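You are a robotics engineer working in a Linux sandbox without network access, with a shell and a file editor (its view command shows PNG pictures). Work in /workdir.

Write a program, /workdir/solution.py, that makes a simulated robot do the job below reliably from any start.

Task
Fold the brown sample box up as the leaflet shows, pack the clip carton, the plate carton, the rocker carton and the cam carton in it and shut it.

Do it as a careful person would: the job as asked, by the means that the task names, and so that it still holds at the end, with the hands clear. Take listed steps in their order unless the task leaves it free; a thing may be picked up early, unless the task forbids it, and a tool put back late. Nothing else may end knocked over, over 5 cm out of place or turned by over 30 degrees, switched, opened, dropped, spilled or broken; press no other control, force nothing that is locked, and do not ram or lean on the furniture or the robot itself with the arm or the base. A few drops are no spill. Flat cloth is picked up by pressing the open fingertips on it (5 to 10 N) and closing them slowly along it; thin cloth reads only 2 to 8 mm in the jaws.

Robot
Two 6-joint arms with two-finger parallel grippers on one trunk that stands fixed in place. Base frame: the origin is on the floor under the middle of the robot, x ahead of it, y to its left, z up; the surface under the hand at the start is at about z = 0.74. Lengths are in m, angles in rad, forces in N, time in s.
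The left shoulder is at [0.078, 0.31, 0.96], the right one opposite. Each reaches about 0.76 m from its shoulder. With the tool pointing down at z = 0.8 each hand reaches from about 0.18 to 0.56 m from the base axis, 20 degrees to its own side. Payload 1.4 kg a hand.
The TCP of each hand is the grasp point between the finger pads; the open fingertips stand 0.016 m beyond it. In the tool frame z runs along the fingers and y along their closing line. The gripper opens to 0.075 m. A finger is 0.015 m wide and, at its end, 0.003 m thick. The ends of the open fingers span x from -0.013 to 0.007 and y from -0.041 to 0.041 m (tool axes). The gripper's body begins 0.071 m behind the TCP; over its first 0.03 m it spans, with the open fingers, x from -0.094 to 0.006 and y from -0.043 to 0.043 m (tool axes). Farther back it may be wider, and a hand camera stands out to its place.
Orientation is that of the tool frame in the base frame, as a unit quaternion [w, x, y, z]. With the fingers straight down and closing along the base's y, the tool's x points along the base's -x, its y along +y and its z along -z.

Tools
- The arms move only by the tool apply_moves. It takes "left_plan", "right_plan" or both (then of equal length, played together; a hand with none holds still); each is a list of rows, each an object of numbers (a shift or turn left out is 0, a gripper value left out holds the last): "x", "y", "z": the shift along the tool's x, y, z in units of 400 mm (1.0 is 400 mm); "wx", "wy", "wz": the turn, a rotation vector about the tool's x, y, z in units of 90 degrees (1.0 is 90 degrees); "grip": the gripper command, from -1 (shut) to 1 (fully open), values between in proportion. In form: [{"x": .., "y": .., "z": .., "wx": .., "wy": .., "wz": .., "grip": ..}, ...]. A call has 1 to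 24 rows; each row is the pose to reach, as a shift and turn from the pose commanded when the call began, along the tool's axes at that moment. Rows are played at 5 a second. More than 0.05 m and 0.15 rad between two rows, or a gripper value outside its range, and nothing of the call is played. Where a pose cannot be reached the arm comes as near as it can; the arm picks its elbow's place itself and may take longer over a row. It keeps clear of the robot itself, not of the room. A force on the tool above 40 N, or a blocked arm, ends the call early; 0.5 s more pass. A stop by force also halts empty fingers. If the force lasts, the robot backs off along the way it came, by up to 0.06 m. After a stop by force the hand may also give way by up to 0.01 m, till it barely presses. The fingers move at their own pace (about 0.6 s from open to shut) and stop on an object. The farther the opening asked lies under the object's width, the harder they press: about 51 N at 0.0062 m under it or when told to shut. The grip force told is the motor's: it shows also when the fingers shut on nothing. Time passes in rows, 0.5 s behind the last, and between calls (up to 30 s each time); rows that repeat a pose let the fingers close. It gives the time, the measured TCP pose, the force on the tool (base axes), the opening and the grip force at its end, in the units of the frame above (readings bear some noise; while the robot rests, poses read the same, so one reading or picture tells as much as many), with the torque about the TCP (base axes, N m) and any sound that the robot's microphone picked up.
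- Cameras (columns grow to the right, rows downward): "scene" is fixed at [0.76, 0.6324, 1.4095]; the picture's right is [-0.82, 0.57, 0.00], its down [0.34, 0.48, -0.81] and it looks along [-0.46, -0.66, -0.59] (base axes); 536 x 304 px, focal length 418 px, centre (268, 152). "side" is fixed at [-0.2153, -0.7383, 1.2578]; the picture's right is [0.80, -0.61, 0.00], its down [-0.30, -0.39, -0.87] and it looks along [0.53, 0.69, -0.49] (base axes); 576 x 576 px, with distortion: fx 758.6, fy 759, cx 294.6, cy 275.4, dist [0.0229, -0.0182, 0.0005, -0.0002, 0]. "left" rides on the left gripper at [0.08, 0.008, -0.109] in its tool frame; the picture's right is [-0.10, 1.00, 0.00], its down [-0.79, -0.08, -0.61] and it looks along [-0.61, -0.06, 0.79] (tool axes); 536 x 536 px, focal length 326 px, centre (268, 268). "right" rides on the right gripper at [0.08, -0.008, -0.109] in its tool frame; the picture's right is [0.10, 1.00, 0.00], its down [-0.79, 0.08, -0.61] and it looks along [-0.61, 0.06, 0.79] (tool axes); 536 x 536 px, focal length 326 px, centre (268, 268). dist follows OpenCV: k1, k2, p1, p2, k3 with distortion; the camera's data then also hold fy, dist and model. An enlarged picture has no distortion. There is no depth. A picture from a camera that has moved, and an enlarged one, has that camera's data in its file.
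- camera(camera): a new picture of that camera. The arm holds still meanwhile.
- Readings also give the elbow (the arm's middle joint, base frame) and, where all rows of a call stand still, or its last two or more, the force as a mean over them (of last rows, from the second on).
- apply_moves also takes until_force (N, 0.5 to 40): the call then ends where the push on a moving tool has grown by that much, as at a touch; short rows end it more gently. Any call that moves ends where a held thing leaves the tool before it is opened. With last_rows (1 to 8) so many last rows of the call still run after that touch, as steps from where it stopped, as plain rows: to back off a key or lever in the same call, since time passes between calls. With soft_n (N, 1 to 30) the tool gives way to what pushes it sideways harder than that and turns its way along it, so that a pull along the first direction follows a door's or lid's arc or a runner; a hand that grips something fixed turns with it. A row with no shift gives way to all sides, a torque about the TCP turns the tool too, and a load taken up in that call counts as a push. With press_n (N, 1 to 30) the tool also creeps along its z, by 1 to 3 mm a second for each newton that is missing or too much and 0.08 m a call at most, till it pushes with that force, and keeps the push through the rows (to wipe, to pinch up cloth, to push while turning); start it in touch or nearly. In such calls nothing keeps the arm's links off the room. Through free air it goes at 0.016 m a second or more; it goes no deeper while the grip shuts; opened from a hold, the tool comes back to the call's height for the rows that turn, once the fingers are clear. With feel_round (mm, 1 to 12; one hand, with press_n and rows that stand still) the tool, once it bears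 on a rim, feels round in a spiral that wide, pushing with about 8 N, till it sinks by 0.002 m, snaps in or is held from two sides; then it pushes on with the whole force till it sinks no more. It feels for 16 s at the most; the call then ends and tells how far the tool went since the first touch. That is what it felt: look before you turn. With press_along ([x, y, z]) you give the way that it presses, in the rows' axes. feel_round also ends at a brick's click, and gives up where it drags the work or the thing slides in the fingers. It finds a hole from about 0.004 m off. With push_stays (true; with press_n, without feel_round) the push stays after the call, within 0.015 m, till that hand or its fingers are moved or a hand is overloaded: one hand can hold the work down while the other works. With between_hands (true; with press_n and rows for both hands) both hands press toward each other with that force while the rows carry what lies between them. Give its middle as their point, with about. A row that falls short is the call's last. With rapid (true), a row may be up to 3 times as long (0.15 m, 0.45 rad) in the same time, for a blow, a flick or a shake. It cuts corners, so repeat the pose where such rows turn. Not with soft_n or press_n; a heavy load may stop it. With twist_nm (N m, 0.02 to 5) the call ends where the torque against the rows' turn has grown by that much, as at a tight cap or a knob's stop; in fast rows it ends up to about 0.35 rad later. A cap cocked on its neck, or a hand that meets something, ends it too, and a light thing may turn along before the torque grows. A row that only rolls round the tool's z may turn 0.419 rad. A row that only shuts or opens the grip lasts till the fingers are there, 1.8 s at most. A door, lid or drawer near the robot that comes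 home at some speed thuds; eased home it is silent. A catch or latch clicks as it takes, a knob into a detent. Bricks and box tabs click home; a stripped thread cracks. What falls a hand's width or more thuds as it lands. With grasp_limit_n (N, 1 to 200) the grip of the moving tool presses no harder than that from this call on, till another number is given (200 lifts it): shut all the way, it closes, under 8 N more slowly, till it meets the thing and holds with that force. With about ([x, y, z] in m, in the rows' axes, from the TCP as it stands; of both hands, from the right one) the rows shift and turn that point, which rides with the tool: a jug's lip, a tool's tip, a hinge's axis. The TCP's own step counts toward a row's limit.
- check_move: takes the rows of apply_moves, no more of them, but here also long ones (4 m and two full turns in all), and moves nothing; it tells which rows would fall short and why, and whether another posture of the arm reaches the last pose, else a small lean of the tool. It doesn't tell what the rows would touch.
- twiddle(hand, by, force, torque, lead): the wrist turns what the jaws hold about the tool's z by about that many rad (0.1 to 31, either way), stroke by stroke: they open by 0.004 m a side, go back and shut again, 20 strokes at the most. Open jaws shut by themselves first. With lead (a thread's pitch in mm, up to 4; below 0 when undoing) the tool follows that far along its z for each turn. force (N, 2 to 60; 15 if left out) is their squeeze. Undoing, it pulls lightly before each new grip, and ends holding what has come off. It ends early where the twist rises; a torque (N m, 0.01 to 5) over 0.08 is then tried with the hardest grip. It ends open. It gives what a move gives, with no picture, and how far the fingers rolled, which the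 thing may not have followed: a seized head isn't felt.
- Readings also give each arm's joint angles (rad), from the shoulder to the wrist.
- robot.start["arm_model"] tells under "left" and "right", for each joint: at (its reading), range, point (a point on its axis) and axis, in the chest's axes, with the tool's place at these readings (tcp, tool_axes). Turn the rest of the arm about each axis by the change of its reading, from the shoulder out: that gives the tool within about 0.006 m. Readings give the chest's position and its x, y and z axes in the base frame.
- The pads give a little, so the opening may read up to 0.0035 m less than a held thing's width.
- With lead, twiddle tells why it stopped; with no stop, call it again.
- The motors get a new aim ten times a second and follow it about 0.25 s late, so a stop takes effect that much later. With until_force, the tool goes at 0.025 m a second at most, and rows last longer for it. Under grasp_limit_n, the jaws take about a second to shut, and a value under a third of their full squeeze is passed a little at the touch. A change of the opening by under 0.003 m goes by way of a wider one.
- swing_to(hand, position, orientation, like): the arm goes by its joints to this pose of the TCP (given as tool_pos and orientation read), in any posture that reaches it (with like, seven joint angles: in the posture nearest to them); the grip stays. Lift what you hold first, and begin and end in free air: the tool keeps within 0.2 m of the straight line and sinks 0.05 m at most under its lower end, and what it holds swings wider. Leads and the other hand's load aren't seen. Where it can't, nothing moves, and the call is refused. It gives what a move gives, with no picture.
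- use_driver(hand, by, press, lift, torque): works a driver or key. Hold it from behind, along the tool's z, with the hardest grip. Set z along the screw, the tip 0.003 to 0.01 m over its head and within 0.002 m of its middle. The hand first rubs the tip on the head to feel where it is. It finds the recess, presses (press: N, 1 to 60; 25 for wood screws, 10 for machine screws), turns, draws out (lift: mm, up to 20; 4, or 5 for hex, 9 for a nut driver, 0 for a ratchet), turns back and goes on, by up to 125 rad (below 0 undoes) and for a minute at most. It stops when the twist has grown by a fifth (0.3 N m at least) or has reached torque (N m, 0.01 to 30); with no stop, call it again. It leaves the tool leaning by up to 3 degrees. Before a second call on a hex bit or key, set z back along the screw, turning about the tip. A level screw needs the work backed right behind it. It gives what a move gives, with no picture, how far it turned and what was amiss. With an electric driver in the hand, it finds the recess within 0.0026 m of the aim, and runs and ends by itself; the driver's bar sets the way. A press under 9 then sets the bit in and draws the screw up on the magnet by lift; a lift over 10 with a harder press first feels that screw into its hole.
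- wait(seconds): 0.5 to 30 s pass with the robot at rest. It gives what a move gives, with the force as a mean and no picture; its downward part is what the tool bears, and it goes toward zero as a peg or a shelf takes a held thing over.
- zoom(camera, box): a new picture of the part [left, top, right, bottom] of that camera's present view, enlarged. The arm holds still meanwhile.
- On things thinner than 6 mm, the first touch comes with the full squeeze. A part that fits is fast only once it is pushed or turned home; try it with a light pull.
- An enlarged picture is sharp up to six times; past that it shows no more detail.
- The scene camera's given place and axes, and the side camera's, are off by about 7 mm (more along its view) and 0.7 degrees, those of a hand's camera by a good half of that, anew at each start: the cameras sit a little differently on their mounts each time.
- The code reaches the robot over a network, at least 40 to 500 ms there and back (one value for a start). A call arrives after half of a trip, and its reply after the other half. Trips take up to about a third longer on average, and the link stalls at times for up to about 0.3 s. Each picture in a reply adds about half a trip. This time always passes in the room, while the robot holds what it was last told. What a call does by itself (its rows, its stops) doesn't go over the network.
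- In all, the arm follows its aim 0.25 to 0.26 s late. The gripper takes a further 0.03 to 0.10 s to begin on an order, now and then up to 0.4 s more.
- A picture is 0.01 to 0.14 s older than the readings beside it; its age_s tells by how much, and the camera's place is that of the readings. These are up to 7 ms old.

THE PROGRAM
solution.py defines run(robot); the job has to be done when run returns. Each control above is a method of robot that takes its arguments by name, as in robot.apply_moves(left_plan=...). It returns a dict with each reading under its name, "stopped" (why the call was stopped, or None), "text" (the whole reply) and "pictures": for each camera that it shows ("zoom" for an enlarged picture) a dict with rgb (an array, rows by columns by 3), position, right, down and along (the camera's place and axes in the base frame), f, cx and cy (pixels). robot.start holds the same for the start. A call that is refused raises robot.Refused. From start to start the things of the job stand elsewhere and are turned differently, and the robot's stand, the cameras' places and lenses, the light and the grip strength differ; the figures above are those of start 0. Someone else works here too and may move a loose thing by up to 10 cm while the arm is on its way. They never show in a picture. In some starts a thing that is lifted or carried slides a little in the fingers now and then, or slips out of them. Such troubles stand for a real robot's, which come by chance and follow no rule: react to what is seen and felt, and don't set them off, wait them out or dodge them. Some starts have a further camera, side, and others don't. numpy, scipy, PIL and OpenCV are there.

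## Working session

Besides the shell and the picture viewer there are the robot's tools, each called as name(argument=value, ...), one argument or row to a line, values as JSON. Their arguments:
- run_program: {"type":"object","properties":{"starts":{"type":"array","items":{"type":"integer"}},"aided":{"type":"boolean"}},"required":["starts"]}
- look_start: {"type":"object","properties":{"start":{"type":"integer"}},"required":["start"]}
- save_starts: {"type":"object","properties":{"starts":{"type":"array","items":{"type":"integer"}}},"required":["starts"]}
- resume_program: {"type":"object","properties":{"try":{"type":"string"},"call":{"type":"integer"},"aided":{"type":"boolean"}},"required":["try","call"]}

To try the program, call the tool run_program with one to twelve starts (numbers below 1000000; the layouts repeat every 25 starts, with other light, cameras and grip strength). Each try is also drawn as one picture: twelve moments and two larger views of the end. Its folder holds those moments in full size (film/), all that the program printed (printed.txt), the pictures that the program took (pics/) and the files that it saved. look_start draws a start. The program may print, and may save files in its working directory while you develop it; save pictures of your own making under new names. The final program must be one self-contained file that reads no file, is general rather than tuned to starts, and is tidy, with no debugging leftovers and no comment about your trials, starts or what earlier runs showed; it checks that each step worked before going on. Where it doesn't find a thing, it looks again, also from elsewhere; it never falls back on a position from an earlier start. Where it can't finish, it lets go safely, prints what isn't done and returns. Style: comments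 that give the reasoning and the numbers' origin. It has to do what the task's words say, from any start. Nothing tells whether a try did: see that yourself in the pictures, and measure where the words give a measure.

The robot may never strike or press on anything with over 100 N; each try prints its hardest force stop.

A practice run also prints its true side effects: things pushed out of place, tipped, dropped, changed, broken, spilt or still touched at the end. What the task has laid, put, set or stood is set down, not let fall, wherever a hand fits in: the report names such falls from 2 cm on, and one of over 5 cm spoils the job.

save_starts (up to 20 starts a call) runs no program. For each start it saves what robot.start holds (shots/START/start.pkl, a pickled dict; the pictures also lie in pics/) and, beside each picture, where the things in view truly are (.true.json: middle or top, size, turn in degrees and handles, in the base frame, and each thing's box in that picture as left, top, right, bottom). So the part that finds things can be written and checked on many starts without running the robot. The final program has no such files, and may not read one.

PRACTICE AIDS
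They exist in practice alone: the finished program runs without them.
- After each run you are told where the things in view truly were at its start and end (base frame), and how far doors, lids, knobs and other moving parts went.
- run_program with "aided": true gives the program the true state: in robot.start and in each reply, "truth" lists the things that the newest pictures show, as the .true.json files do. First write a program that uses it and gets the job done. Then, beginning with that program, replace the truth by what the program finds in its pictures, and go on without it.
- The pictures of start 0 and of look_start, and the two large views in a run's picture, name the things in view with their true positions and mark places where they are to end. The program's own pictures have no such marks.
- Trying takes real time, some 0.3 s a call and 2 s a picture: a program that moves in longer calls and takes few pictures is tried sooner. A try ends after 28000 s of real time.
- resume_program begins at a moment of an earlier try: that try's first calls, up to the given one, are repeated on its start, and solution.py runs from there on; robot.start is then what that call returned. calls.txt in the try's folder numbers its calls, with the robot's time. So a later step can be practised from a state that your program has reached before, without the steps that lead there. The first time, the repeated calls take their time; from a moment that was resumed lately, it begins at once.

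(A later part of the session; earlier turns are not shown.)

```bash
cd /workdir && sed -n 520,660p src/50_steps.py; cat src/70_job.py | head -260
```

```text
            hands.make_up_for("near")
            hands.go("lower", 8)
            hands.expect_at("lower", 12)
        except Setback:
            hands.go("over", 15)
            raise


class Nudge(Step):
    """Push a packed carton off a wall. The jaws straddle the wall, so that it guides a finger down into the gap, and open."""

    def __init__(self, folds, name, source, wall):
        self.out, self.thickness = PANELS[wall].out, 10 if wall == "front wall" else CARD
        corners = apply(source, CARTON_CORNERS) / MM
        self.target = pose(p=(PACKING_SPACE[wall] - 10 - (corners @ self.out).max()) * MM * self.out) @ source
        # Pushed toward its outermost corner, a carton that lies askew turns back.
        spot = np.clip((corners.mean(0) + foremost(corners / 3, self.out) * 3) / 2, -40, 40) * (1 - abs(self.out) - Z)
        self.place = spot + (HALF_BASE + (CARD - self.thickness) / 2) * self.out
        super().__init__(name, folds, {}, self.ways((1, -1), (0, 12, 25, 35)))

    def way(self, sense, lean):
        def at(height, play):
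            return key(R, (0, 0, TIP), self.place + height * Z, self.thickness + play)

        R = jaw_axes(self.out, sense, 0, lean)
        fingers = (finger_points(R, 0, WALL - 13) - (0, 0, TIP)) @ R.T + self.place
        into_corner = max(abs(fingers @ np.cross(Z, self.out)).max() - 66, 0)
        return Way({
            "above": [at(95, 24)],
            "down": [at(33, 24)],
            "push": [at(33, 1), at(33, 1), at(13, 1), at(13, 1), at(13, 27), at(13, 27), at(33, 27)],
            "leave": [at(95, 27)],
        }, lean * 1e-4 + into_corner * 1e-3)

    def run(self, hands):
        hands.go("down", 15)
        for _ in range(2):  # a finger that finds no gap at first makes one, by drawing the carton along under its tip
            hands.go("push", 6, grasp_limit_n=8)
        hands.go("leave", 15)


class Drag(Step):
    """Draw a carton that is too far off to be gripped nearer, under the fingertips of the outstretched hand."""

    keeps_off = ALL_BALLS

    def __init__(self, folds, name, source, spot, box):
        self.source, self.target, self.box = source, pose(source[:3, :3], (*spot[:2], source[2, 3])), box
        self.moves = np.array([np.eye(4), self.target @ inv(source)])
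        ways = self.ways(SIDES, (-12, 0, 12), (-105, -85, -65, 65, 85, 105), (30, 41, 55, 60, 64), (7, 5))
        super().__init__(name, folds, {}, ways)

    def way(self, side, aside, camera_side, lean, press):
        home = bearing(apply(inv(self.box), ARM_BASE[side]) - self.source[:3, 3])
        R = facing(home + aside + camera_side, lean, home + aside)
        return pressing(R, lowest_corner(R, 4), self.source[:3, 3] / MM + CARTON[2] * Z, press, lean * 1e-4 + (7 - press) * 0.001, Z)

    def run(self, hands):
        hands.frame = hands.frame @ pose(p=(hands.carton - self.source)[:3, 3])
        hands.drag()


class Slide(Step):
    """Slide the blank over the table under a fingertip of each hand: the pads grip card twice as well as the table does."""

    keeps_off = ALL_BALLS

    def __init__(self, folds, move):
        self.moves = np.array([np.eye(4), move])
        # The arms trail by some millimetres, so only fingertips that are far apart can turn the blank.
        front, rear = ((145, 100), (-150, -95, -215, -40)) if folds["front wall"] + folds["wall top"] < 8 else ((20, -25), (-150, -215))
        front, rear = (pins(tuple((0, y, CARD) for y in ys), 9) for ys in (front, rear))
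        super().__init__("box", folds, {}, front, [Help(rear, None, [folds])])

    def run(self, hands):
        hands.drag()


class Shift(Step):
    """Slide the box over the table, held by a side that stands. A squeeze on the front wall would lift its tabs out."""

    STANDING = 58

    def __init__(self, folds, move):
        self.moves, self.folds = np.array([np.eye(4), move]), folds
        sides = [name for name in ("left side", "right side") if folds[name] > self.STANDING]
        super().__init__("box", folds, {}, self.ways(sides, (-25, 0, 25), (1, -1), (0, 15, 30)))

    def way(self, side, along, sense, lean):
        out, angle = PANELS[side].out, self.folds[side]
        up, opening = (31, 24) if is_locked(self.folds) else (25, 32)  # the inner finger has to miss any cartons
        place = (HALF_BASE + up * cos(angle)) * out + along * Y + (CARD / 2 + up * sin(angle)) * Z
        wide, shut = (key(jaw_axes(out, sense, angle - 90, lean), (0, 0, TIP), place, *gap) for gap in ((opening,), (3, 0)))
        return Way({"above": [raised(wide, 60)], "down": [wide], "grip": [shut] * 3, "leave": [wide] * 3 + [raised(wide, 60)]},
                   lean * 2e-4)

    def run(self, hands):
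        hands.go("down", 15)
        hands.go("grip", 6, grasp_limit_n=25)
        hands.take_along({hands.side: hands.plan.way.phases["grip"][0]})
        hands.go("leave", 10)


def next_fold(folds, slack):
    """The leaflet's next step for a box that is folded so far; None once it is shut.

    slack tells for each panel how many degrees it may stay short, since it has not got further in earlier tries.
    """
    def short(wanted):
        return next((name for name, angle in wanted.items() if folds[name] < angle - slack[name]), None)

    if folds["back wall"] < 12:
        if max(folds[name] for name in PANELS if "ear" in name) < 25 and (name := short({"right side": 77, "left side": 77})):
            return Pinch(folds, name)
        if name := short({"left back ear": 85, "right back ear": 85}):
            return Ear(folds, name)
    if folds["front wall"] < 15:
        if name := short({"left front ear": 74, "right front ear": 74}):
            return Ear(folds, name)
        if folds["front wall"] + folds["wall top"] + folds["inner wall"] < 15 - slack["inner wall"] / 1.5:
            return Pinch(folds, "inner wall")
    if not is_locked(folds):
        return Roll(folds)
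    if folds["back wall"] < 12:
        name = short({"right lid wing": 83, "left lid wing": 83, "lid flap": 57})
        return Pinch(folds, name) if name else LiftLid(folds)
    return None if is_shut(folds) else Shut(folds)


def agenda(folds, slack):
    """All the steps that are left, if each goes as planned."""
    step = next_fold(folds, slack)
    return [step] + agenda({**folds, **step.result}, slack) if step else []
# ---------------------------------------------------------------- doing a step

class Mover:
    """Takes the arms through free air."""

    def __init__(self, robot):
        self.rig, self.scene = Rig(robot), Scene()
        self.arms = self.rig.arms
        self.planner = Planner(self.arms, self.scene)

    def swing(self, side, *goals):
        """Take an arm to the first of these postures that it has a clear way to."""
        route = next(filter(None, (self.planner.route(side, goal) for goal in goals)), None)
        if route is None:
            raise Setback(f"no clear way for the {side} arm")
        for q in route:
            self.rig.swing(side, q)

    def make_room(self, side, needed):
        """Take an arm aside if it is near these balls of the other one."""
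        if between(self.arms[side].balls[None], needed)[0] < 0.04:
            rests = self.planner.rests(side)
            room = np.minimum(between(balls(side, rests, FULL_GAP), needed) - 0.03,
                              self.planner.free_room(side, rests, FULL_GAP))
            self.swing(side, *rests[np.argsort(-np.minimum(room, 0.03), kind="stable")[:3]])

    def sweep_of(self, side, frames, keys):
        """The balls of an arm on its way to these keys and at them."""
        q = joints_for(side, np.array([self.arms[side].pose] + [frame @ k.T for frame in frames for k in keys]))
        return balls(side, np.vstack([np.linspace(q[0], q[1], 5)[1:], q[2:]]), FULL_GAP)

    def approach(self, side, frame, first):
        if first.grip < self.arms[side].grip:
            self.rig.set_grip(side, first.grip)
        self.swing(side, self.arms[side].aim(frame, first))
        self.rig.set_grip(side, first.grip)

    def let_go(self, working=None):
        """After a stop: set a carton down, take the force off, open the jaws and lift the low hands and the working one clear."""
        def gently(arm, T, gap, **options):
            with contextlib.suppress(Setback):
                self.rig.play({arm.side: [(T, gap)]}, 12, **options)

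        for arm in self.arms.values():
            if arm.holds_carton:
                gently(arm, pose(p=Z * (TABLE + CARTON[2] * MM - arm.pose[2, 3])) @ arm.command, 0, until_force=8)
        heights = {arm: max(TABLE + 0.125, arm.pose[2, 3] + 0.06) for arm in sorted(self.arms.values(), key=lambda arm: -arm.gap)
                   if arm.pose[2, 3] < TABLE + (0.21 if arm.side == working else 0.1)}
        for arm in heights:
            gently(arm, arm.reading, arm.grip)
        # One arm may bar the other's way up, so each gets several turns.
        for arm, gap in [(arm, FULL_GAP if arm.gap > 6 else 12) for arm in heights] * 3:
            if arm.pose[2, 3] < heights[arm] - 0.025:
                gently(arm, arm.command, gap)
                gently(arm, pose(p=Z * (heights[arm] - arm.pose[2, 3])) @ arm.command, gap)
        for side in SIDES:
            with contextlib.suppress(Setback):
                self.make_room(side, self.arms[OTHER[side]].balls)


class Hands:
    """Both hands at work on one step."""

    FRICTION = 0.45  # of card on this table

    def __init__(self, mover, eyes, step, plan):
        self.mover, self.rig, self.eyes, self.step, self.plan = mover, mover.rig, eyes, step, plan
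        self.frame, self.side, self.helper, self.pressing = mover.scene.box, plan.side, OTHER[plan.side], {}
        self.earlier_clicks, self.begun = self.rig.clicks, False

    @property
    def clicked(self):
        return self.rig.clicks > self.earlier_clicks

    @property
    def carton(self):
        return inv(self.frame) @ self.mover.scene.cartons[self.step.name]

    def perform(self):
        """Do the step. False if a close look has shown that it must be planned anew."""
        side, way = (self.helper, self.plan.helps[0]) if self.plan.helps else (self.side, self.plan.way)
        self.mover.make_room(OTHER[side], self.mover.sweep_of(side, self.frame @ self.step.moves, [k for _, k in outline_of(way)]))
        self.arrive(side, way)
        if self.step.name not in CARTON_COLOURS:
            self.eyes.box_from(self.eyes.picture(side))
        elif not self.eyes.confirm(side, self.step.name):
            return False
        if self.plan.helps:
            self.put_down(side, way)
            self.arrive(self.side, self.plan.way)
        self.begun = True
        self.step.run(self)
        if self.pressing:
            self.mover.make_room(self.side, self.sweep(self.helper, self.pressing[self.helper], "above"))
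            self.let_up()
        return True

    def sweep(self, side, way, *phases):
        return self.mover.sweep_of(side, [self.frame], [k for phase, k in outline_of(way) if phase in phases or not phases])

    def arrive(self, side, way):
        self.mover.approach(side, self.frame, way.phases["above"][0])

    def go(self, phase, pace=25, **options):
        self.rig.go(self.frame, {self.side: self.plan.way.phases[phase]}, pace, **options)

    def revise(self):
        """Make the keys anew, after the step has changed its numbers."""
        self.plan = self.plan._replace(way=self.step.way(*self.plan.way.style)._replace(style=self.plan.way.style))

    def swing(self, phase):
        self.mover.swing(self.side, self.rig.arms[self.side].aim(self.frame, self.plan.way.phases[phase][-1]))

    def expect_gap(self, least, most=FULL_GAP):
        if not least <= self.rig.arms[self.side].gap <= most:
            raise Setback(f"the {self.step.name} is not in the jaws")

    def miss(self, phase, helping=False):
        """By how much (mm) the working hand, or the helping one, misses the last key of a phase."""
        side, way = (self.helper, self.pressing[self.helper]) if helping else (self.side, self.plan.way)
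        k = way.phases[phase][-1]
        return (apply(inv(self.frame) @ self.rig.arms[side].pose, k.at) - apply(k.T, k.at)) / MM

    def expect_at(self, phase, within, helping=False):
        if np.linalg.norm(self.miss(phase, helping)) > within:
            raise Setback(f"the fingers did not get to their place ({phase})")

    def make_up_for(self, phase):
        """From here on, lead the hand sideways by as much as it trails now."""
        self.frame = self.frame @ pose(p=-np.clip(self.miss(phase), -6, 6) * (MM, MM, 0))

    def put_down(self, side, way):
        self.pressing[side], (above,), (down,) = way, *way.phases.values()
        if down.grip < above.grip:
            self.rig.go(self.frame, {side: [above._replace(T=down.T)]}, 15)
            self.rig.go(self.frame, {side: [raised(down, 0)] * 3}, 6, grasp_limit_n=30)
        else:
            self.rig.go(self.frame, {side: [raised(down, 10)]})
        self.rig.go(self.frame, {side: [raised(down, 0), down._replace(force=down.force / 4), down]}, 6)

    def press(self, which):
        """The helping hand takes up one of its parts."""
        self.let_up()
        self.arrive(self.helper, self.plan.helps[which])
        self.put_down(self.helper, self.plan.helps[which])

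    def bear_down(self, side, force):
        """A hand goes on from where it is until it pushes down with this force. If the robot stops it first, that is as good."""
        arm = self.rig.arms[side]
        lead = wind_up(side, arm.q, -np.clip(force - arm.force[2], 0, 14) * Z, arm.reading[:3, 3])
        with contextlib.suppress(Setback):
            self.rig.play({side: [(chain(side, joints_for(side, arm.command) + lead)[2], arm.grip)] * 2}, 7)

    def let_up(self):
        keys = {side: [raised(down, 0), *[above._replace(T=down.T)] * 4, above]
                for side, way in self.pressing.items() for (above,), (down,) in [way.phases.values()]}
        self.pressing = {}
        if keys:
            self.rig.go(self.frame, keys, 15)

    def dismiss(self, *phases):
        """The helping hand lets go and gets out of the way of these phases."""
        self.let_up()
        self.mover.make_room(self.helper, self.sweep(self.side, self.plan.way, *phases))

    def drag(self):
        self.put_down(self.side, self.plan.way)
        self.take_along({side: way.phases["down"][0] for side, way in self.pressing.items()})
        self.let_up()

    def take_along(self, downs):
        """Keep to these keys while their frame makes the step's move.

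        The soft arms trail by centimetres, so they are led by the friction to expect and then by what is still missing.
        """
        def reached(side):
            return apply(inv(self.frame) @ self.rig.arms[side].pose, downs[side].at)

        def along(side, part):
            k = downs[side]
            pull = -self.FRICTION * k.force[2] * unit(goals[side] - starts[side])
            return k._replace(T=pose(p=leads[side]) @ blend(np.eye(4), move, part) @ k.T, force=k.force + pull)

        move, starts = self.step.moves[-1], {side: reached(side) for side in downs}
        goals, leads = {side: apply(move, start) for side, start in starts.items()}, dict.fromkeys(downs, np.zeros(3))
        for parts in (np.linspace(0, 1, 5), [1], [1], [1]):
            self.rig.go(self.frame, {side: [along(side, part) for part in parts] for side in downs}, 8)
            missing = {side: (goals[side] - reached(side)) * (1, 1, 0) for side in downs}
            slipped_off = reached(self.side)[2] < starts[self.side][2] - 0.012
            if slipped_off or not 0.003 < max(map(np.linalg.norm, missing.values())) < 0.05:
                break
            leads = {side: leads[side] + missing[side] for side in downs}
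        self.frame = self.frame @ pose(p=-np.mean(list(missing.values()), 0)) @ move
        self.rig.go(self.frame, {side: [k] for side, k in downs.items()}, 10)


# ---------------------------------------------------------------- where to put things

def effort(box, place):
    """How far it is from one place of the box to another, with a turn counted as the way of the blank's ends."""
    return np.dot(apart(box, place), (1, 0.2))


class Layout:
    """Finds places on the table for the box and the cartons."""

    BOX_PLACES = np.array([on_table(*place) for place in itertools.product(
        np.arange(0.26, 0.61, 0.02), np.arange(-0.3, 0.25, 0.03), range(-70, 31, 10))])[::2]
    CARTON_SPOTS = np.array([(x, y, TABLE) for x in np.arange(0.24, 0.68, 0.015) for y in np.arange(-0.5, 0.5, 0.015)])

    def __init__(self, planner):
        self.planner, self.scene = planner, planner.scene
        self.barred = []  # places that the box would not go to, or had to leave
        self.failures = []  # the names of the steps that have failed since the last one that was done

    def is_stuck(self, name):
        """Whether the jaws keep failing on a carton, so that it has to be got at in another way."""
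        return self.failures.count(name) >= 3

    def free_places(self):
        """The places at which the box would lie on the table and clear of all that is to stay as it is."""
        def placed(points):
            return points @ np.swapaxes(boxes[:, :3, :3], 1, 2) + boxes[:, None, :3, 3]

        boxes = np.array([box for box in self.BOX_PLACES if all(effort(box, place) > 0.025 for place in self.barred)])
        ground, rim = self.scene.ground, placed(rim_points(np.eye(4), self.scene.folds)[::4])
        to_robot = np.minimum(block_distance(rim, *BEAM), np.hypot(rim[..., 0], rim[..., 1]) - COLUMN_RADIUS)
        clear = np.minimum(ground.distance(rim), to_robot).min(1) > 0.008
        return boxes[clear & (ground.on_table(placed(np.outer((0.06, 0, -0.13), Y))) > (0.03, 0.05, 0.02)).all(1)]

    def place_for(self, steps):
        """A place for the box at which the first of these steps can be done, and as many as may be after it."""
        def merit(place, room_of):
            total, ease = 0, 1
            for step in steps:
                ease = min(ease, np.interp(room_of(step, place), (0, ROOM_NEEDED, 2 * ROOM_NEEDED, ROOM_WANTED), (0, 0.08, 0.8, 1)))
                total += ease
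                if ease < 0.1:
                    break
            return total / (1 + effort(self.scene.box, place))

        def alone(step, place):
            rated = [self.planner.rate(step.choice, side, step, place, [step.folds], step.keeps_off) for side in SIDES]
            return max([-1, *rated[0].room, *rated[1].room])

        # Planning the helping hand is slow, so it is left for the places that the working hand likes.
        steps = steps[:1] + list({step.name: step for step in steps[1:]}.values())
        places = self.free_places()
        hopes, merits = np.array([merit(place, alone) for place in places]), np.zeros(len(places))
        for i in np.argsort(-hopes):
            if hopes[i] <= 1.1 * merits.max() or np.count_nonzero(merits > 0.7) > 20:
                break
            merits[i] = merit(places[i], lambda step, place: self.planner.plan(step, place).room)
        if not merits.any():
            raise Setback(f"the {steps[0].name} is out of reach wherever the box lies")
        return places[merits.argmax()]

    def planned(self, steps):
        """Those of some steps that can be done, with their plans; the tight ones last."""
        tight = []
```

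```bash
cd /workdir && sed -n 260,500p src/70_job.py; diff old/src_v12/50_steps.py src/50_steps.py | cut -c1-220 | head -150
```

```text
        tight = []
        for step in steps:
            plan = self.planner.plan(step, self.scene.box)
            if plan.room > ROOM_NEEDED:
                yield step, plan
            elif plan.room > 0:
                tight.append((step, plan))
        yield from tight

    def slides_toward(self, goal):
        """Slides with their plans that take the box to a goal, or only a part of the way."""
        folds, move = self.scene.folds, inv(self.scene.box) @ goal
        kinds = [Shift] * bool(max(folds["left side"], folds["right side"]) > Shift.STANDING) + [Slide] * (not is_locked(folds))
        return self.planned(kind(folds, blend(np.eye(4), move, part)) for kind in kinds for part in (1, 0.7, 0.5, 0.35, 0.2))

    def zone(self, step, plan, box):
        """Centres and radii of balls that fill the space which a step takes up just above the table."""
        parts = [(plan.side, plan.way)] + [(OTHER[plan.side], way) for way in plan.helps]
        keys = [(side, stacked([k for _, k in outline_of(way)])) for side, way in parts]
        centres = np.vstack([balls(side, joints_for(side, box @ move @ k.T), k.gap) for side, k in keys for move in step.moves])
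        centres, radii = centres.reshape(-1, 3), np.tile(RADII, len(centres))
        if step.name == "box":
            rim = np.vstack([rim_points(box @ blend(*step.moves, part), step.folds)[::3] for part in np.linspace(0.25, 1, 4)])
            centres, radii = np.vstack([centres, rim]), np.r_[radii, np.full(len(rim), 0.008)]
        low = centres[:, 2] - radii < TABLE + 0.03
        return centres[low], radii[low]

    def moves_of(self, name, merit_of):
        """Steps with their plans that take a carton to free spots on the table, the best spots first."""
        scene, spots = self.scene, self.CARTON_SPOTS
        source, others = scene.cartons[name], [(9, 9, 9)] + [T[:3, 3] for other, T in scene.cartons.items() if other != name]
        here, to_box = inv(scene.box) @ source, distance_to(footprint(scene.panels))

        def grip_room(carton):
            return self.planner.plan(Carry(scene.folds, name, carton, carton), scene.box).room

        def room(points):
            return np.minimum.reduce([scene.ground.on_table(points), scene.ground.clearance(points),
                                      sample(to_box, cells_of(points)), cdist(points, others).min(1) - 0.035])

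        def reach(points):
            return np.min([np.linalg.norm((points - base)[..., :2], axis=-1) for base in ARM_BASE.values()], 0)

        spots = spots[room(spots) > 0.045]
        awkward = np.maximum(abs(reach(spots) - 0.35) - 0.1, 0) + 0.1 * np.linalg.norm(spots - source[:3, 3], axis=1)
        merits = merit_of(spots) + np.minimum(room(spots), 0.07) - awkward
        spots = [spots[i] for i in np.argsort(-merits) if np.isfinite(merits[i])]
        spots = spots[:30:3] + spots[30::1 + len(spots) // 30]
        targets = (inv(scene.box) @ on_table(*spot[:2], yaw) for spot in spots for yaw in (0, -45, 45))
        carries = (Carry(scene.folds, name, here, target) for target in targets if grip_room(target) > 2 * ROOM_NEEDED)
        drags = (Drag(scene.folds, name, here, apply(inv(scene.box), spot), scene.box)
                 for spot in sorted(spots, key=lambda spot: np.linalg.norm(spot - source[:3, 3]) + 3 * max(reach(spot), 0.48))
                 if reach(spot) < reach(source[:3, 3]) - 0.03 and room(np.linspace(source[:3, 3], spot, 12)[3:]).min() > 0.025)
        return self.planned(itertools.chain(() if self.is_stuck(name) or grip_room(here) < 0 else carries, drags))

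    def cleared(self, step, plan):
        """A step with its plan, or first a move for a carton that is in its way; None if there is no room for that."""
        def merit_of(spots):
            room = (cdist(spots[:, :2], centres[:, :2]) - radii).min(1)
            return np.where(room > 0.04, np.minimum(room, 0.12), -np.inf)

        centres, radii = self.zone(step, plan, self.scene.box)
        blocking = [name for name, carton in self.scene.cartons.items()
                    if name not in self.scene.packed and carton_distance(centres, radii, carton).min(initial=1) < 0.003]
        return next((move for name in blocking for move in self.moves_of(name, merit_of)), None) if blocking else (step, plan)

    def box_move(self, suits):
        """The first move toward a near place for the box that suits."""
        places = sorted(self.free_places(), key=lambda place: effort(self.scene.box, place))[10::8]
        return next(filter(None, (self.cleared(*slide) for place in filter(suits, places) for slide in self.slides_toward(place))), None)

    def away_from(self, names, by):
        """The first move toward a place at which the box is this much farther from some cartons."""
        def distance(place):
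            return cdist(rim_points(place, self.scene.folds), [self.scene.cartons[name][:3, 3] for name in names]).min()

        return self.box_move(lambda place: distance(place) > distance(self.scene.box) + by) if names else None

    def tidying(self, name):
        """A move for a packed carton that is in the way of the lid or of the cartons to come, if there is one."""
        folds, carton, slot = self.scene.folds, self.scene.packed[name], self.scene.slots[name]
        corners = apply(carton, CARTON_CORNERS) / MM
        steps = [Nudge(folds, name, carton, wall) for wall, most in PACKING_SPACE.items() if (corners @ PANELS[wall].out).max() > most]
        astray = abs(wrap(place_of(carton)[2], 180)) > 15 or (abs(carton - slot)[:2, 3] > SLOT_PLAY).any()
        if astray and (steps or len(self.scene.packed) < len(SLOTS)) or corners[:, 2].max() > WALL:
            steps.append(Carry(folds, name, carton, slot))
        return next(self.planned(steps), None)

    def packing(self):
        """The next move toward having all the cartons in the box."""
        scene, packed = self.scene, self.scene.packed
        slots = [slot for name, slot in scene.slots.items() if name not in packed]

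        def stowing(name, source, box=scene.box):
            steps = [Carry(scene.folds, name, inv(box) @ source, slot) for slot in slots]
            return min(((step, self.planner.plan(step, box)) for step in steps), key=lambda move: move[1].cost)

        def nearness(spots):
            return -np.linalg.norm(spots - scene.box[:3, 3], axis=-1) / 2

        loose = sorted(scene.cartons.keys() - packed.keys(), key=lambda name: -nearness(scene.cartons[name][:3, 3]))
        if not loose:
            raise Setback("not found: " + ", ".join(scene.missing))
        for least in (ROOM_NEEDED, 0):
            for name in loose:
                step, plan = stowing(name, scene.cartons[name])
                if plan.room > least and not self.is_stuck(name):
                    return step, plan
            for name in loose:
                for step, plan in itertools.islice(self.moves_of(name, nearness), 25):
                    if isinstance(step, Drag) or stowing(name, scene.box @ step.target)[1].room > 2 * ROOM_NEEDED:
                        return step, plan
        # Else the box is moved to where the carton can be put in, or at last out of the way that it has to be drawn along.
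        for least in (2 * ROOM_NEEDED, ROOM_NEEDED / 2):
            if move := self.box_move(lambda place: stowing(loose[0], scene.cartons[loose[0]], place)[1].room > least):
                return move
        if move := self.away_from(loose[:1], 0.08):
            return move
        raise Setback("out of reach: " + ", ".join(loose))


# ---------------------------------------------------------------- the job

class Job:
    MOST_STEPS, MOST_SETBACKS = 130, 6  # about 55 steps are usual

    def __init__(self, robot):
        self.mover = Mover(robot)
        self.scene, self.planner = self.mover.scene, self.mover.planner
        self.eyes, self.layout = Eyes(self.mover), Layout(self.planner)
        self.place, self.slack, self.tidied, self.has_bearings = None, dict(FLAT), [], False

    def options(self, steps):
        """Ways to get on with the first of these steps: on the spot, or after sliding the box."""
        here = self.planner.plan(steps[0], self.scene.box)
        if here.room > ROOM_NEEDED:
            yield steps[0], here
        if self.place is None or self.planner.plan(steps[0], self.place).room < ROOM_NEEDED:
            self.place = self.layout.place_for(steps)
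        if effort(self.scene.box, self.place) > 0.01 or here.room < 0:
            yield from self.layout.slides_toward(self.place)
        if here.room > 0:
            yield steps[0], here

    def choose(self, steps):
        if isinstance(steps[0], Shut):
            for name in self.scene.packed:
                if self.tidied.count(name) < 3 and (move := self.layout.tidying(name)):
                    self.tidied.append(name)
                    return move
            for name in self.scene.missing:
                self.eyes.search_for(name)
            if len(self.scene.packed) < len(CARTON_COLOURS):
                return self.layout.packing()
        for step, plan in self.options(steps):
            if move := self.layout.cleared(step, plan):
                return move
        # A carton that is in the way may lie too close to the box for the fingers to get round it.
        if move := self.layout.away_from(self.scene.cartons.keys() - self.scene.packed.keys(), 0.03):
            self.bar(self.scene.box)
            return move
        raise Setback(f"there is no room to work on the {steps[0].name}")

    def bar(self, place):
        self.layout.barred.append(place)
        self.place = None

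    def attempt(self, step, plan):
        """Do a step, and see what has come of it."""
        scene, before, hands, done = self.scene, self.scene.box, Hands(self.mover, self.eyes, step, plan), False
        self.layout.failures.append(step.name)
        try:
            if not hands.perform():
                return
            done, self.layout.failures = True, []
        except Setback as setback:
            print(f"Setback at the {step.name}: {setback}")
            self.mover.let_go(plan.side if hands.begun else None)
        guesses = []
        if step.name in scene.cartons:
            places = [scene.cartons[step.name], scene.box @ step.target]
            scene.cartons[step.name] = places[done]
            self.eyes.look_at_carton(step.name, places[not done], blend(*places, 0.5))
        elif hands.begun:
            guesses.append(numbers_of(scene.box, scene.folds))
            scene.folds.update(step.result)
            scene.move_box(scene.box @ step.moves[-1])
            if step.sprung:
                # Until a look tells better, the arms keep clear of where the card would have sprung to.
                guesses.append(numbers_of(scene.box, scene.folds))
                scene.folds.update(step.sprung)
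        if step.name in PANELS and not self.eyes.alarmed:
            self.slack[step.name] = min(self.slack[step.name] + 1.5 * step.final, 9)
        if not self.eyes.alarmed and (not done or isinstance(step, (Ear, Roll, Shut))):
            self.planner.tried.append((step.name, plan.side, plan.way.style))
        if step.name not in CARTON_COLOURS or step.name in scene.packed or not done:
            self.eyes.look_at_box(guesses, list(step.result) if hands.begun else [])
        if step.name not in CARTON_COLOURS or len(scene.packed) == len(SLOTS) or not done:
            self.eyes.look_inside()
        if step.name not in PANELS:
            # The noise of a look must not reopen a fold that has passed.
            scene.folds.update({name: angle for name, angle in step.folds.items() if abs(angle - scene.folds[name]) < 3})
        if step.name == "box" and done and effort(before, scene.box) < effort(*step.moves) / 4:
            self.bar(before @ step.moves[-1])

    def work(self):
        self.layout.failures = []
        if self.has_bearings:
            self.eyes.look_at_box([], loose(self.scene.folds))
        else:
            self.eyes.get_bearings()
            self.has_bearings = True
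        for _ in range(self.MOST_STEPS):
            if steps := agenda(self.scene.folds, self.slack):
                self.attempt(*self.choose(steps))

    def finish(self):
        """Take the hands away, and tell what is left undone."""
        self.mover.let_go()
        for side in SIDES:
            with contextlib.suppress(Setback):
                self.mover.swing(side, self.planner.rests(side)[4])
        left = [f"the {name} is not packed" for name in CARTON_COLOURS if name not in self.scene.packed]
        left += dict.fromkeys(f"the {step.name} is not folded home" for step in agenda(self.scene.folds, self.slack))
        print("Not done: " + "; ".join(left) if left else "The box is folded, packed and shut.")


def run(robot):
    job = Job(robot)
    try:
        for _ in range(Job.MOST_SETBACKS):
            try:
                job.work()
                break
            except Setback as setback:
                print(f"Setback: {setback}")
                job.mover.let_go()
    finally:
        job.finish()
75a76,77
>         # The jaws squeeze by being told to shut farther. A steep panel would give way to that, and the inner tip be wrenched along.
>         farther = 20 if self.angle < 55 else 4
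81,82c83,84
<             + [at(low, first, self.PRESS, first - 10, 3, share)] * 3,
<             "lift": [at(tilt, self.span(tilt)[1], self.PRESS, self.span(tilt)[1] - 20, 5 - 5 * tilt / self.tilt)
---
>             + [at(low, first, self.PRESS, first - farther / 2, 3, share)] * 3,
>             "lift": [at(tilt, self.span(tilt)[1], self.PRESS, self.span(tilt)[1] - farther, 5 - 5 * tilt / self.tilt)
188c190
<         ways = self.ways((1, -1), (5, 15, 28), (-35, -25), (48, 20, -35))
---
>         ways = self.ways((1, -1), (5, 15, 28), (48, 20, -35))
190d191
<         # The fingertips' long side lies across the wall's top, so that they can't miss it.
192,193c193
<         seats = [pressing(facing(camera_side, lean, 0), (0, 0, TIP), (x, HALF_BASE - 3, WALL + 4), 30, abs(lean) * 2e-4)
<                  for camera_side, lean, x in styles]
---
>         seats = [self.seating(*style) for style in styles]
198c198,206
<     def way(self, sense, lean, under, aside):
---
>     @staticmethod
>     def seating(camera_side, lean, x):
>         """A way to press on the wall's top. The fingertips' long side lies across it, so that they can't miss it,
>         and dips by 10 degrees toward the inner wall, so that this takes the force."""
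>         R = facing(camera_side, lean, 0)
>         dip = 10 * DEG - math.atan(R[2, 0] / R[1, 0])
>         return pressing(rot(X * dip) @ R, (0, 0, TIP), (x, HALF_BASE - 5, WALL + 4), 30, abs(lean) * 2e-4 + abs(dip) * 0.01)
> 
>     def way(self, sense, lean, aside):
204c212,215
<             """Where the fingertip is when its back bears the inner wall; wall and wall top measure 52 mm."""
---
>             """Place and tilt of the fingertip whose back bears the inner wall; wall and wall top measure 52 mm.
> 
>             It starts out tilted by 44 degrees, since steeper fingers lock on the table when they are pushed along it.
>             """
206c217
<             return ahead, max(height + CARD / 2, 4)
---
>             return ahead, max(height + CARD / 2, 6), np.interp(wall, (25, 55), (-44, -35))
210,211c221,222
<             ahead, height = beneath(wall, max(bent, self.bent + min(18, wall - self.wall)), reach)
<             return at(ahead, height, under, gap, push * unit((-height, ahead)))
---
>             ahead, height, tilt = beneath(wall, max(bent, self.bent + min(18, wall - self.wall)) * (reach > 0), reach)
>             return at(ahead, height, tilt, gap, push * unit((-height, ahead)))
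220,225c231,242
<             start = beneath(self.wall - 12, self.bent, 32)
<             down = at(max(beneath(self.wall, self.bent, WALL)[0] + 14, start[0]), start[1], under)
<             # The jaws open wide early, so that the outer tip comes at the front wall from outside and not from above.
<             raising = [at(*start, under)] + [rising(wall, 0, 21, np.interp(wall, (25, 65), (3, FULL_GAP)))
<                                              for wall in np.linspace(self.wall, 82, 10)]
<             over = [rising(87, 58, 26, FULL_GAP, 3), rising(87, 76, 31, 62, 3), at(-34, 58, under, 50, (0, -4))]
---
>             if self.bent < 30:
>                 # The jaws open wide early, so that the outer tip comes at the front wall from outside and not from above.
>                 start = beneath(self.wall - 12, self.bent, 32)
>                 raising = [rising(wall, 0, 24, np.interp(wall, (25, 65), (3, FULL_GAP))) for wall in np.linspace(self.wall, 82, 10)]
>                 over = [rising(87, 58, 33, FULL_GAP, 3), rising(87, 76, 37, 64, 3)]
>             else:
>                 # An inner wall that is bent so far would only fold over, so the fingers take up the front wall itself.
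>                 start = beneath(self.wall - 20, 0, 8)
>                 raising = [rising(wall, 0, np.interp(wall, (12, 40), (8, -10)), 3, 3.5) for wall in np.linspace(self.wall, 88, 10)]
>                 over = [at(3, 54, -35, 3, (-3.5, 0)), at(-26, 78, -44, 42, (-3, 0))]
>             down = at(max(beneath(self.wall, self.bent, WALL)[0] + 14, start[0]), *start[1:])
>             raising, over = [at(*start), *raising], [*over, at(-36, 58, -35, 50, (0, -4))]
240c257
<             "eased": [at(-13.5, 22, 3, 15)] * 2,
---
>             "eased": [at(-13.5, 22, 3, 15)] * 5,
243c260
<         }, abs(lean - 15) * 2e-4 + (under + 35) * 3e-4)
---
>         }, abs(lean - 15) * 2e-4)
508a526,558
> 
> 
> class Nudge(Step):
>     """Push a packed carton off a wall. The jaws straddle the wall, so that it guides a finger down into the gap, and open."""
> 
>     def __init__(self, folds, name, source, wall):
>         self.out, self.thickness = PANELS[wall].out, 10 if wall == "front wall" else CARD
>         corners = apply(source, CARTON_CORNERS) / MM
>         self.target = pose(p=(PACKING_SPACE[wall] - 10 - (corners @ self.out).max()) * MM * self.out) @ source
>         # Pushed toward its outermost corner, a carton that lies askew turns back.
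>         spot = np.clip((corners.mean(0) + foremost(corners / 3, self.out) * 3) / 2, -40, 40) * (1 - abs(self.out) - Z)
>         self.place = spot + (HALF_BASE + (CARD - self.thickness) / 2) * self.out
>         super().__init__(name, folds, {}, self.ways((1, -1), (0, 12, 25, 35)))
> 
>     def way(self, sense, lean):
>         def at(height, play):
>             return key(R, (0, 0, TIP), self.place + height * Z, self.thickness + play)
> 
>         R = jaw_axes(self.out, sense, 0, lean)
>         fingers = (finger_points(R, 0, WALL - 13) - (0, 0, TIP)) @ R.T + self.place
>         into_corner = max(abs(fingers @ np.cross(Z, self.out)).max() - 66, 0)
>         return Way({
>             "above": [at(95, 24)],
>             "down": [at(33, 24)],
>             "push": [at(33, 1), at(33, 1), at(13, 1), at(13, 1), at(13, 27), at(13, 27), at(33, 27)],
>             "leave": [at(95, 27)],
>         }, lean * 1e-4 + into_corner * 1e-3)
> 
>     def run(self, hands):
>         hands.go("down", 15)
>         for _ in range(2):  # a finger that finds no gap at first makes one, by drawing the carton along under its tip
>             hands.go("push", 6, grasp_limit_n=8)
>         hands.go("leave", 15)
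```

```bash
cd /workdir && cat ed.py | head -30; cat exp/x.py | cut -c1-200 | head -60; cat exp/z.py | cut -c1-200 | head -40; cat res.py | head -30
```

```text
"""small edit helpers"""
def sub(p,a,b):
    p='/workdir/src/'+p if '/' not in p else p; s=open(p).read(); assert s.count(a)==1,(p,s.count(a),a[:70]); open(p,'w').write(s.replace(a,b))
def span(p,a,z,b):
    """replace from a up to (not including) z; z=None: to the end"""
    p='/workdir/src/'+p if '/' not in p else p; s=open(p).read(); assert s.count(a)==1,(p,s.count(a),a[:70]); i=s.index(a); j=len(s) if z is None else s.index(z,i+1); open(p,'w').write(s[:i]+b+s[j:])

for p in 'Roll.tuck Roll.close Roll.shut Shut.wings Shut.catch Shut.curl Shut.tuck Shut.enter Shut.home Shut.leave'.split(): FILM[p]=('scene',(0,0,40),0.3)
_go2=Hands.go
def go2(self,phase,*a,**k):
    _go2(self,phase,*a,**k)
    if isinstance(self.step,Shut) and 'Shut.'+phase in FILM and '' in TRUTH:
        Bi=inv(true_box()); c=apply(Bi,TRUTH['lid']['centre'])/MM; l=TRUTH['lid']['now']; f=TRUTH['lid flap']['now']
        b=min(np.arange(30,100,.5),key=lambda b:np.linalg.norm(lid_point(b,l,71.5)-c[1:]))
        a=self.rig.arms[self.side]; T=inv(GAUGE[0]@true_box())@a.pose; tips=sorted(apply(T,np.array([(7,s*a.gap/2,TIP) for s in(1,-1)])*MM)/MM,key=lambda p:p[1])
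        log(f'        b {b:.0f} T {b+l:.0f} f {f:.0f} edge',ints(lid_point(b,l,LID+36.5*cos(f),36.5*sin(f))),'end',ints(lid_point(b,l,LID)),'tips',*[ints(t[1:]) for t in tips],f'tilt {math.atan2(-T[1,
Hands.go=go2
_go3=Hands.go; _put=Hands.put_down
def go3(self,phase,*a,**k):
    if isinstance(self.step,Shut) and phase=='catch': self.eyes.picture(self.side)
    _go3(self,phase,*a,**k)
    if isinstance(self.step,Shut) and phase in('wings','catch','curl','tuck','enter'): self.eyes.picture(self.side)
def put(self,side,way):
    if isinstance(self.step,Shut) and self.begun: self.eyes.picture(side)
    _put(self,side,way)
Hands.go=go3; Hands.put_down=put

def peek(h,tag):
    h.rig.call('camera',camera='scene'); A=angles(); a=h.rig.arms[h.side]; Bi=inv(h.frame); T=Bi@a.pose
    tips=sorted(apply(T,np.array([(7,s*a.gap/2,TIP) for s in(1,-1)])*MM)/MM,key=lambda p:p[1])
    w,t,i=[A.get(k,np.nan) for k in('front wall','wall top','inner wall')]
    if np.isnan(w+t+i): return log('      ',tag,A)
    c=np.array([HALF_BASE,1.5])+45*heading(w)[:2]+7*heading(w+t)[:2]; d=tips[0][1:]-c; u=heading(w+t+i)[:2]
    o=h.rig.arms[h.helper]
    log(f'      {tag} w{w:.0f} t{t:.0f} i{i:.0f} along {d@u:.0f} off {d[0]*u[1]-d[1]*u[0]:.0f} tips',*[ints(p[1:]) for p in tips],'F',ints((Bi[:3,:3]@a.force)[1:]),f'sq{a.squeeze:.0f} H{o.force[2]:.0f
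_go5=Hands.go
def go5(self,phase,pace=25,**k):
    _go5(self,phase,pace,**k)
    if isinstance(self.step,Roll) and phase in('raise','over'): peek(self,phase[:2])
Hands.go=go5
_harder=Hands.bear_down
def harder(self,side,force):
    if force!=18: peek(self,'p')
    _harder(self,side,force); peek(self,'P' if side==self.side else 'PP')
Hands.bear_down=harder
"""res.py run:call ...: write exp/state.py with what the program knew at those calls; picked by the robot's time"""
from off import *
import base64,zlib
ALL={}
for a in sys.argv[1:]:
    run,call=a.split(':'); call=int(call); S={'call':call}
    for r in records(run):
        if r['kind']=='cal': S['errors']=r['errors']; S['ground']={k:np.float16(np.minimum(v,.2)) if isinstance(v,np.ndarray) and v.ndim==2 else v for k,v in (r['ground'] if 'wall' in r['ground'] else vars(ground_of(run))).items()}
        if r.get('call',1e9)<=call: S.update({k:r[k] for k in('box','folds','cartons')})
    t=[float(l.split()[1]) for l in open(f'runs/{run}/calls.txt') if l.split()[0]==str(call)][0]; ALL[t]=S; print(a,t)
open('exp/state.py','w').write(f'''import base64,zlib
STATES=pickle.loads(zlib.decompress(base64.b64decode({base64.b64encode(zlib.compress(pickle.dumps(ALL)))!r})))
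def _bearings(self):
    STATE=STATES[min(STATES,key=lambda t:abs(t-NOW[0]))]
    s=self.scene; s.box,s.folds,s.cartons=STATE['box'],STATE['folds'],STATE['cartons']; s.ground=Ground.__new__(Ground); CALLS[0]=STATE['call']+EXTRA[0]; SEEN.update(s.folds); PHASE_SEEN.update(s.folds)
    vars(s.ground).update({{k:np.float32(v) if isinstance(v,np.ndarray) else v for k,v in STATE['ground'].items()}})
    for h,a in self.arms.items(): a.set_errors(STATE['errors'][h])
''')
```

```bash
cd /workdir && cat exp/dev.py | cut -c1-200 | head -90; cat exp/aid.py | cut -c1-200 | head -60
```

```text
import pickle,time,traceback
TXT=open('texts.txt','w'); LOG=open('log.txt','w'); PK=open('shots.pkl','wb')
np.set_printoptions(precision=3,suppress=True,linewidth=200)
def log(*a):
    print(' '.join(map(str,a)).replace("'",'').replace('right ','R').replace('left ','L').replace('np.float64','').replace(' carton','').replace('. ',' ').replace('.]',']'),file=LOG); LOG.flush()
TRUTH={}; NOW=[0]; CALLS=[0]; TAG=['']; JOB=[]
_call=Rig.call
def take(r):
    NOW[0]=r.get('time',NOW[0])
    for t in r.get('truth',[]): TRUTH[t['name'].replace('brown sample box','').strip()]=dict(t,t=NOW[0])
def dump(**d): pickle.dump(d,PK); PK.flush()
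def state(): s=JOB[0].scene; return dict(box=s.box,folds=dict(s.folds),cartons=dict(s.cartons))
def call(self,name,**a):
    try: r=_call(self,name,**a)
    except Setback as e: log('  REFUSED',e,a.get('hand'),*[x.q.round(2) for x in self.arms.values()],np.round(a.get('like',0),2)); raise
    CALLS[0]+=1; take(r)
    print(CALLS[0],name,r['text'],file=TXT,flush=True)
    for l in r['text'].split('\n'):
        if not l.startswith(('left_','right_','time','chest','taken','left joints','right joints','stops so')) and 'times; it has' not in l: log('  NOTE',l[:160])
    if r.get('pictures') and a['camera'] in SIDES:
        dump(kind='shot',cam=a['camera'],pic=r['pictures'][a['camera']],read={h:(x.q,x.gap) for h,x in self.arms.items()},truth=dict(TRUTH),t=NOW[0],tag=TAG[0],call=CALLS[0],**state())
    return r
Rig.call=call
def angles(age=0): return {k:v['now'] for k,v in TRUTH.items() if 'now' in v and v['t']>=NOW[0]-age}
def true_box():
    b=TRUTH['']; return on_table(*b['centre'][:2],b['yaw']-180)
SEEN={}
def changes(A,SEEN=SEEN,tol=2.5):
    d={k:round(v) for k,v in A.items() if abs(v-SEEN.get(k,0))>tol}; SEEN.update(d); return d
FIXED={}
def zoom(job,cam,at=(0,0,30),size=0.35):
    rig=job.mover.rig
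    if cam not in FIXED: FIXED[cam]=rig.call('camera',camera=cam)['pictures'][cam]
    c=FIXED[cam]; p=apply(job.scene.box,np.array(at)*MM)
    d=np.array([c['right'],c['down'],c['along']])@(p-c['position']); u,v=c['cx']+c['f']*d[0]/d[2],c['cy']+c['f']*d[1]/d[2]
    H,W=c['rgb'].shape[:2]; b=min(H/2,c['f']*size/2/d[2]); a=b*W/H
    u=np.clip(u,a,W-a); v=np.clip(v,b,H-b)
    rig.call('zoom',camera=cam,box=[int(u-a),int(v-b),int(u+a),int(v+b)])
FILM={}; PHASE=['']
def ints(v): return ','.join(str(int(round(x))) for x in v)
def state_of(h,side,k):
    arm=h.rig.arms[side]; Bi=inv(h.frame)
    return f'err {ints((apply(Bi@arm.pose,k.at)-apply(k.T,k.at))/MM)} gap {arm.gap:.0f}/{k.gap:.0f} sq {arm.squeeze:.0f} F {ints(Bi[:3,:3]@arm.force)}'
def slid(h):
    if '' not in TRUTH or TRUTH['']['t']<NOW[0]: return ''
    d=place_of(inv(h.frame)@GAUGE[0]@true_box())*(1e3,1e3,1); return 'box '+ints(d) if abs(d).max()>2.5 else ''
_go=Hands.go
def go(self,phase,*a,**k):
    PHASE[0]=phase; _go(self,phase,*a,**k); more=''
    f=FILM.get(type(self.step).__name__+'.'+phase)
    if f: zoom(JOB[0],*f); more=changes(angles(),PHASE_SEEN,1.5); more=f'{more} {slid(self)}'
    log(f'    {phase}:',state_of(self,self.side,self.plan.way.phases[phase][-1]),more)
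Hands.go=go; PHASE_SEEN={}
def describe(w):
    R=list(w.phases.values())[1][0].T; return f'cam {bearing(R[:,0]):.0f} lean {math.acos(-R[2,2]*.99999)/DEG:.0f}>{bearing(-R[:,2]):.0f} x{R[0,3]/MM:.0f}'
def pl(T): return ints(place_of(T)*(1000,1000,1))
_attempt=Job.attempt; _perform=Hands.perform
def perform(self):
    PHASE[0]='approach'
    try: r=_perform(self)
    except Setback as e: log('  SETBACK',PHASE[0],str(e)[:90]); raise
    if not r: log('  REPLAN')
    return r
Hands.perform=perform
def attempt(self,step,plan):
    to=self.scene.box@step.moves[-1] if step.name=='box' else self.scene.box@step.target if hasattr(step,'target') else None
    log(f'#{CALLS[0]} {type(step).__name__} {step.name} {plan.side[0]}{plan.room/MM:.0f}',describe(plan.way),'|',*map(describe,plan.helps),'' if to is None else 'to '+pl(to))
    dump(kind='step',type=type(step).__name__,name=step.name,result=step.result,call=CALLS[0],**state()); TAG[0]=step.name
    _attempt(self,step,plan); s=self.scene
    log('  =>',pl(s.cartons[step.name]) if step.name in s.cartons else pl(s.box),changes(s.folds),extra(self))
def extra(job):
    if '' not in TRUTH: return ''
    s=job.scene; d=(place_of(s.box)-place_of(GAUGE[0]@true_box()))*(1e3,1e3,1); d[2]=wrap(d[2]); A=angles(12)
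    bad={k:round(v) for k,v in A.items() if abs(v-s.folds[k])>4.5 and k not in hidden(s.folds)}
    return (f'OFF {ints(d)} ' if TRUTH['']['t']>NOW[0]-12 and (np.hypot(*d[:2])>5.5 or abs(d[2])>1.5) else '')+(f'TRUE {bad}' if bad else '')
Job.attempt=attempt
_bearings=Eyes.get_bearings
def bearings(self):
    _bearings(self); dump(kind='cal',errors={h:a.errors for h,a in self.arms.items()},ground=vars(self.scene.ground),**state()); log('box',pl(self.scene.box),{n:pl(c) for n,c in self.scene.cartons.ite
    if '' in TRUTH: GAUGE[0]=pose(p=self.scene.box[:3,3]-true_box()[:3,3])
Eyes.get_bearings=bearings; GAUGE=[np.eye(4)]
_run=run; _init=Job.__init__; _print=print; _work=Job.work; _fit=fit_shape
def init(self,robot): _init(self,robot); JOB.append(self)
Job.__init__=init
def work(self):
    try: _work(self)
    except Setback as e: log('WORK',e); raise
Job.work=work
def fit_shape(views,guesses,unsure):
    n,left=_fit(views,guesses,unsure); log(f'    look {len(views)}:',[round(Shape(n).doubt(v),2) for v in views],(left[:3]*(1e3,1e3,1)).round(1),[(round(n[3+i]),round(left[3+i],1)) for i in map(list(P
COUNT={}; T0=time.time(); BUDGET=[4200]
_attempt2=Job.attempt
def attempt2(self,step,plan):
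    k=(type(step).__name__,step.name); COUNT[k]=COUNT.get(k,0)+1
    if COUNT[k]>{'Pinch':14,'Slide':12,'Shift':14,'Carry':10,'Drag':8,'Shut':4,'Roll':4}.get(k[0],5) or time.time()-T0>BUDGET[0]: raise Enough(f'too many {k}')
    _attempt2(self,step,plan)
Job.attempt=attempt2
```

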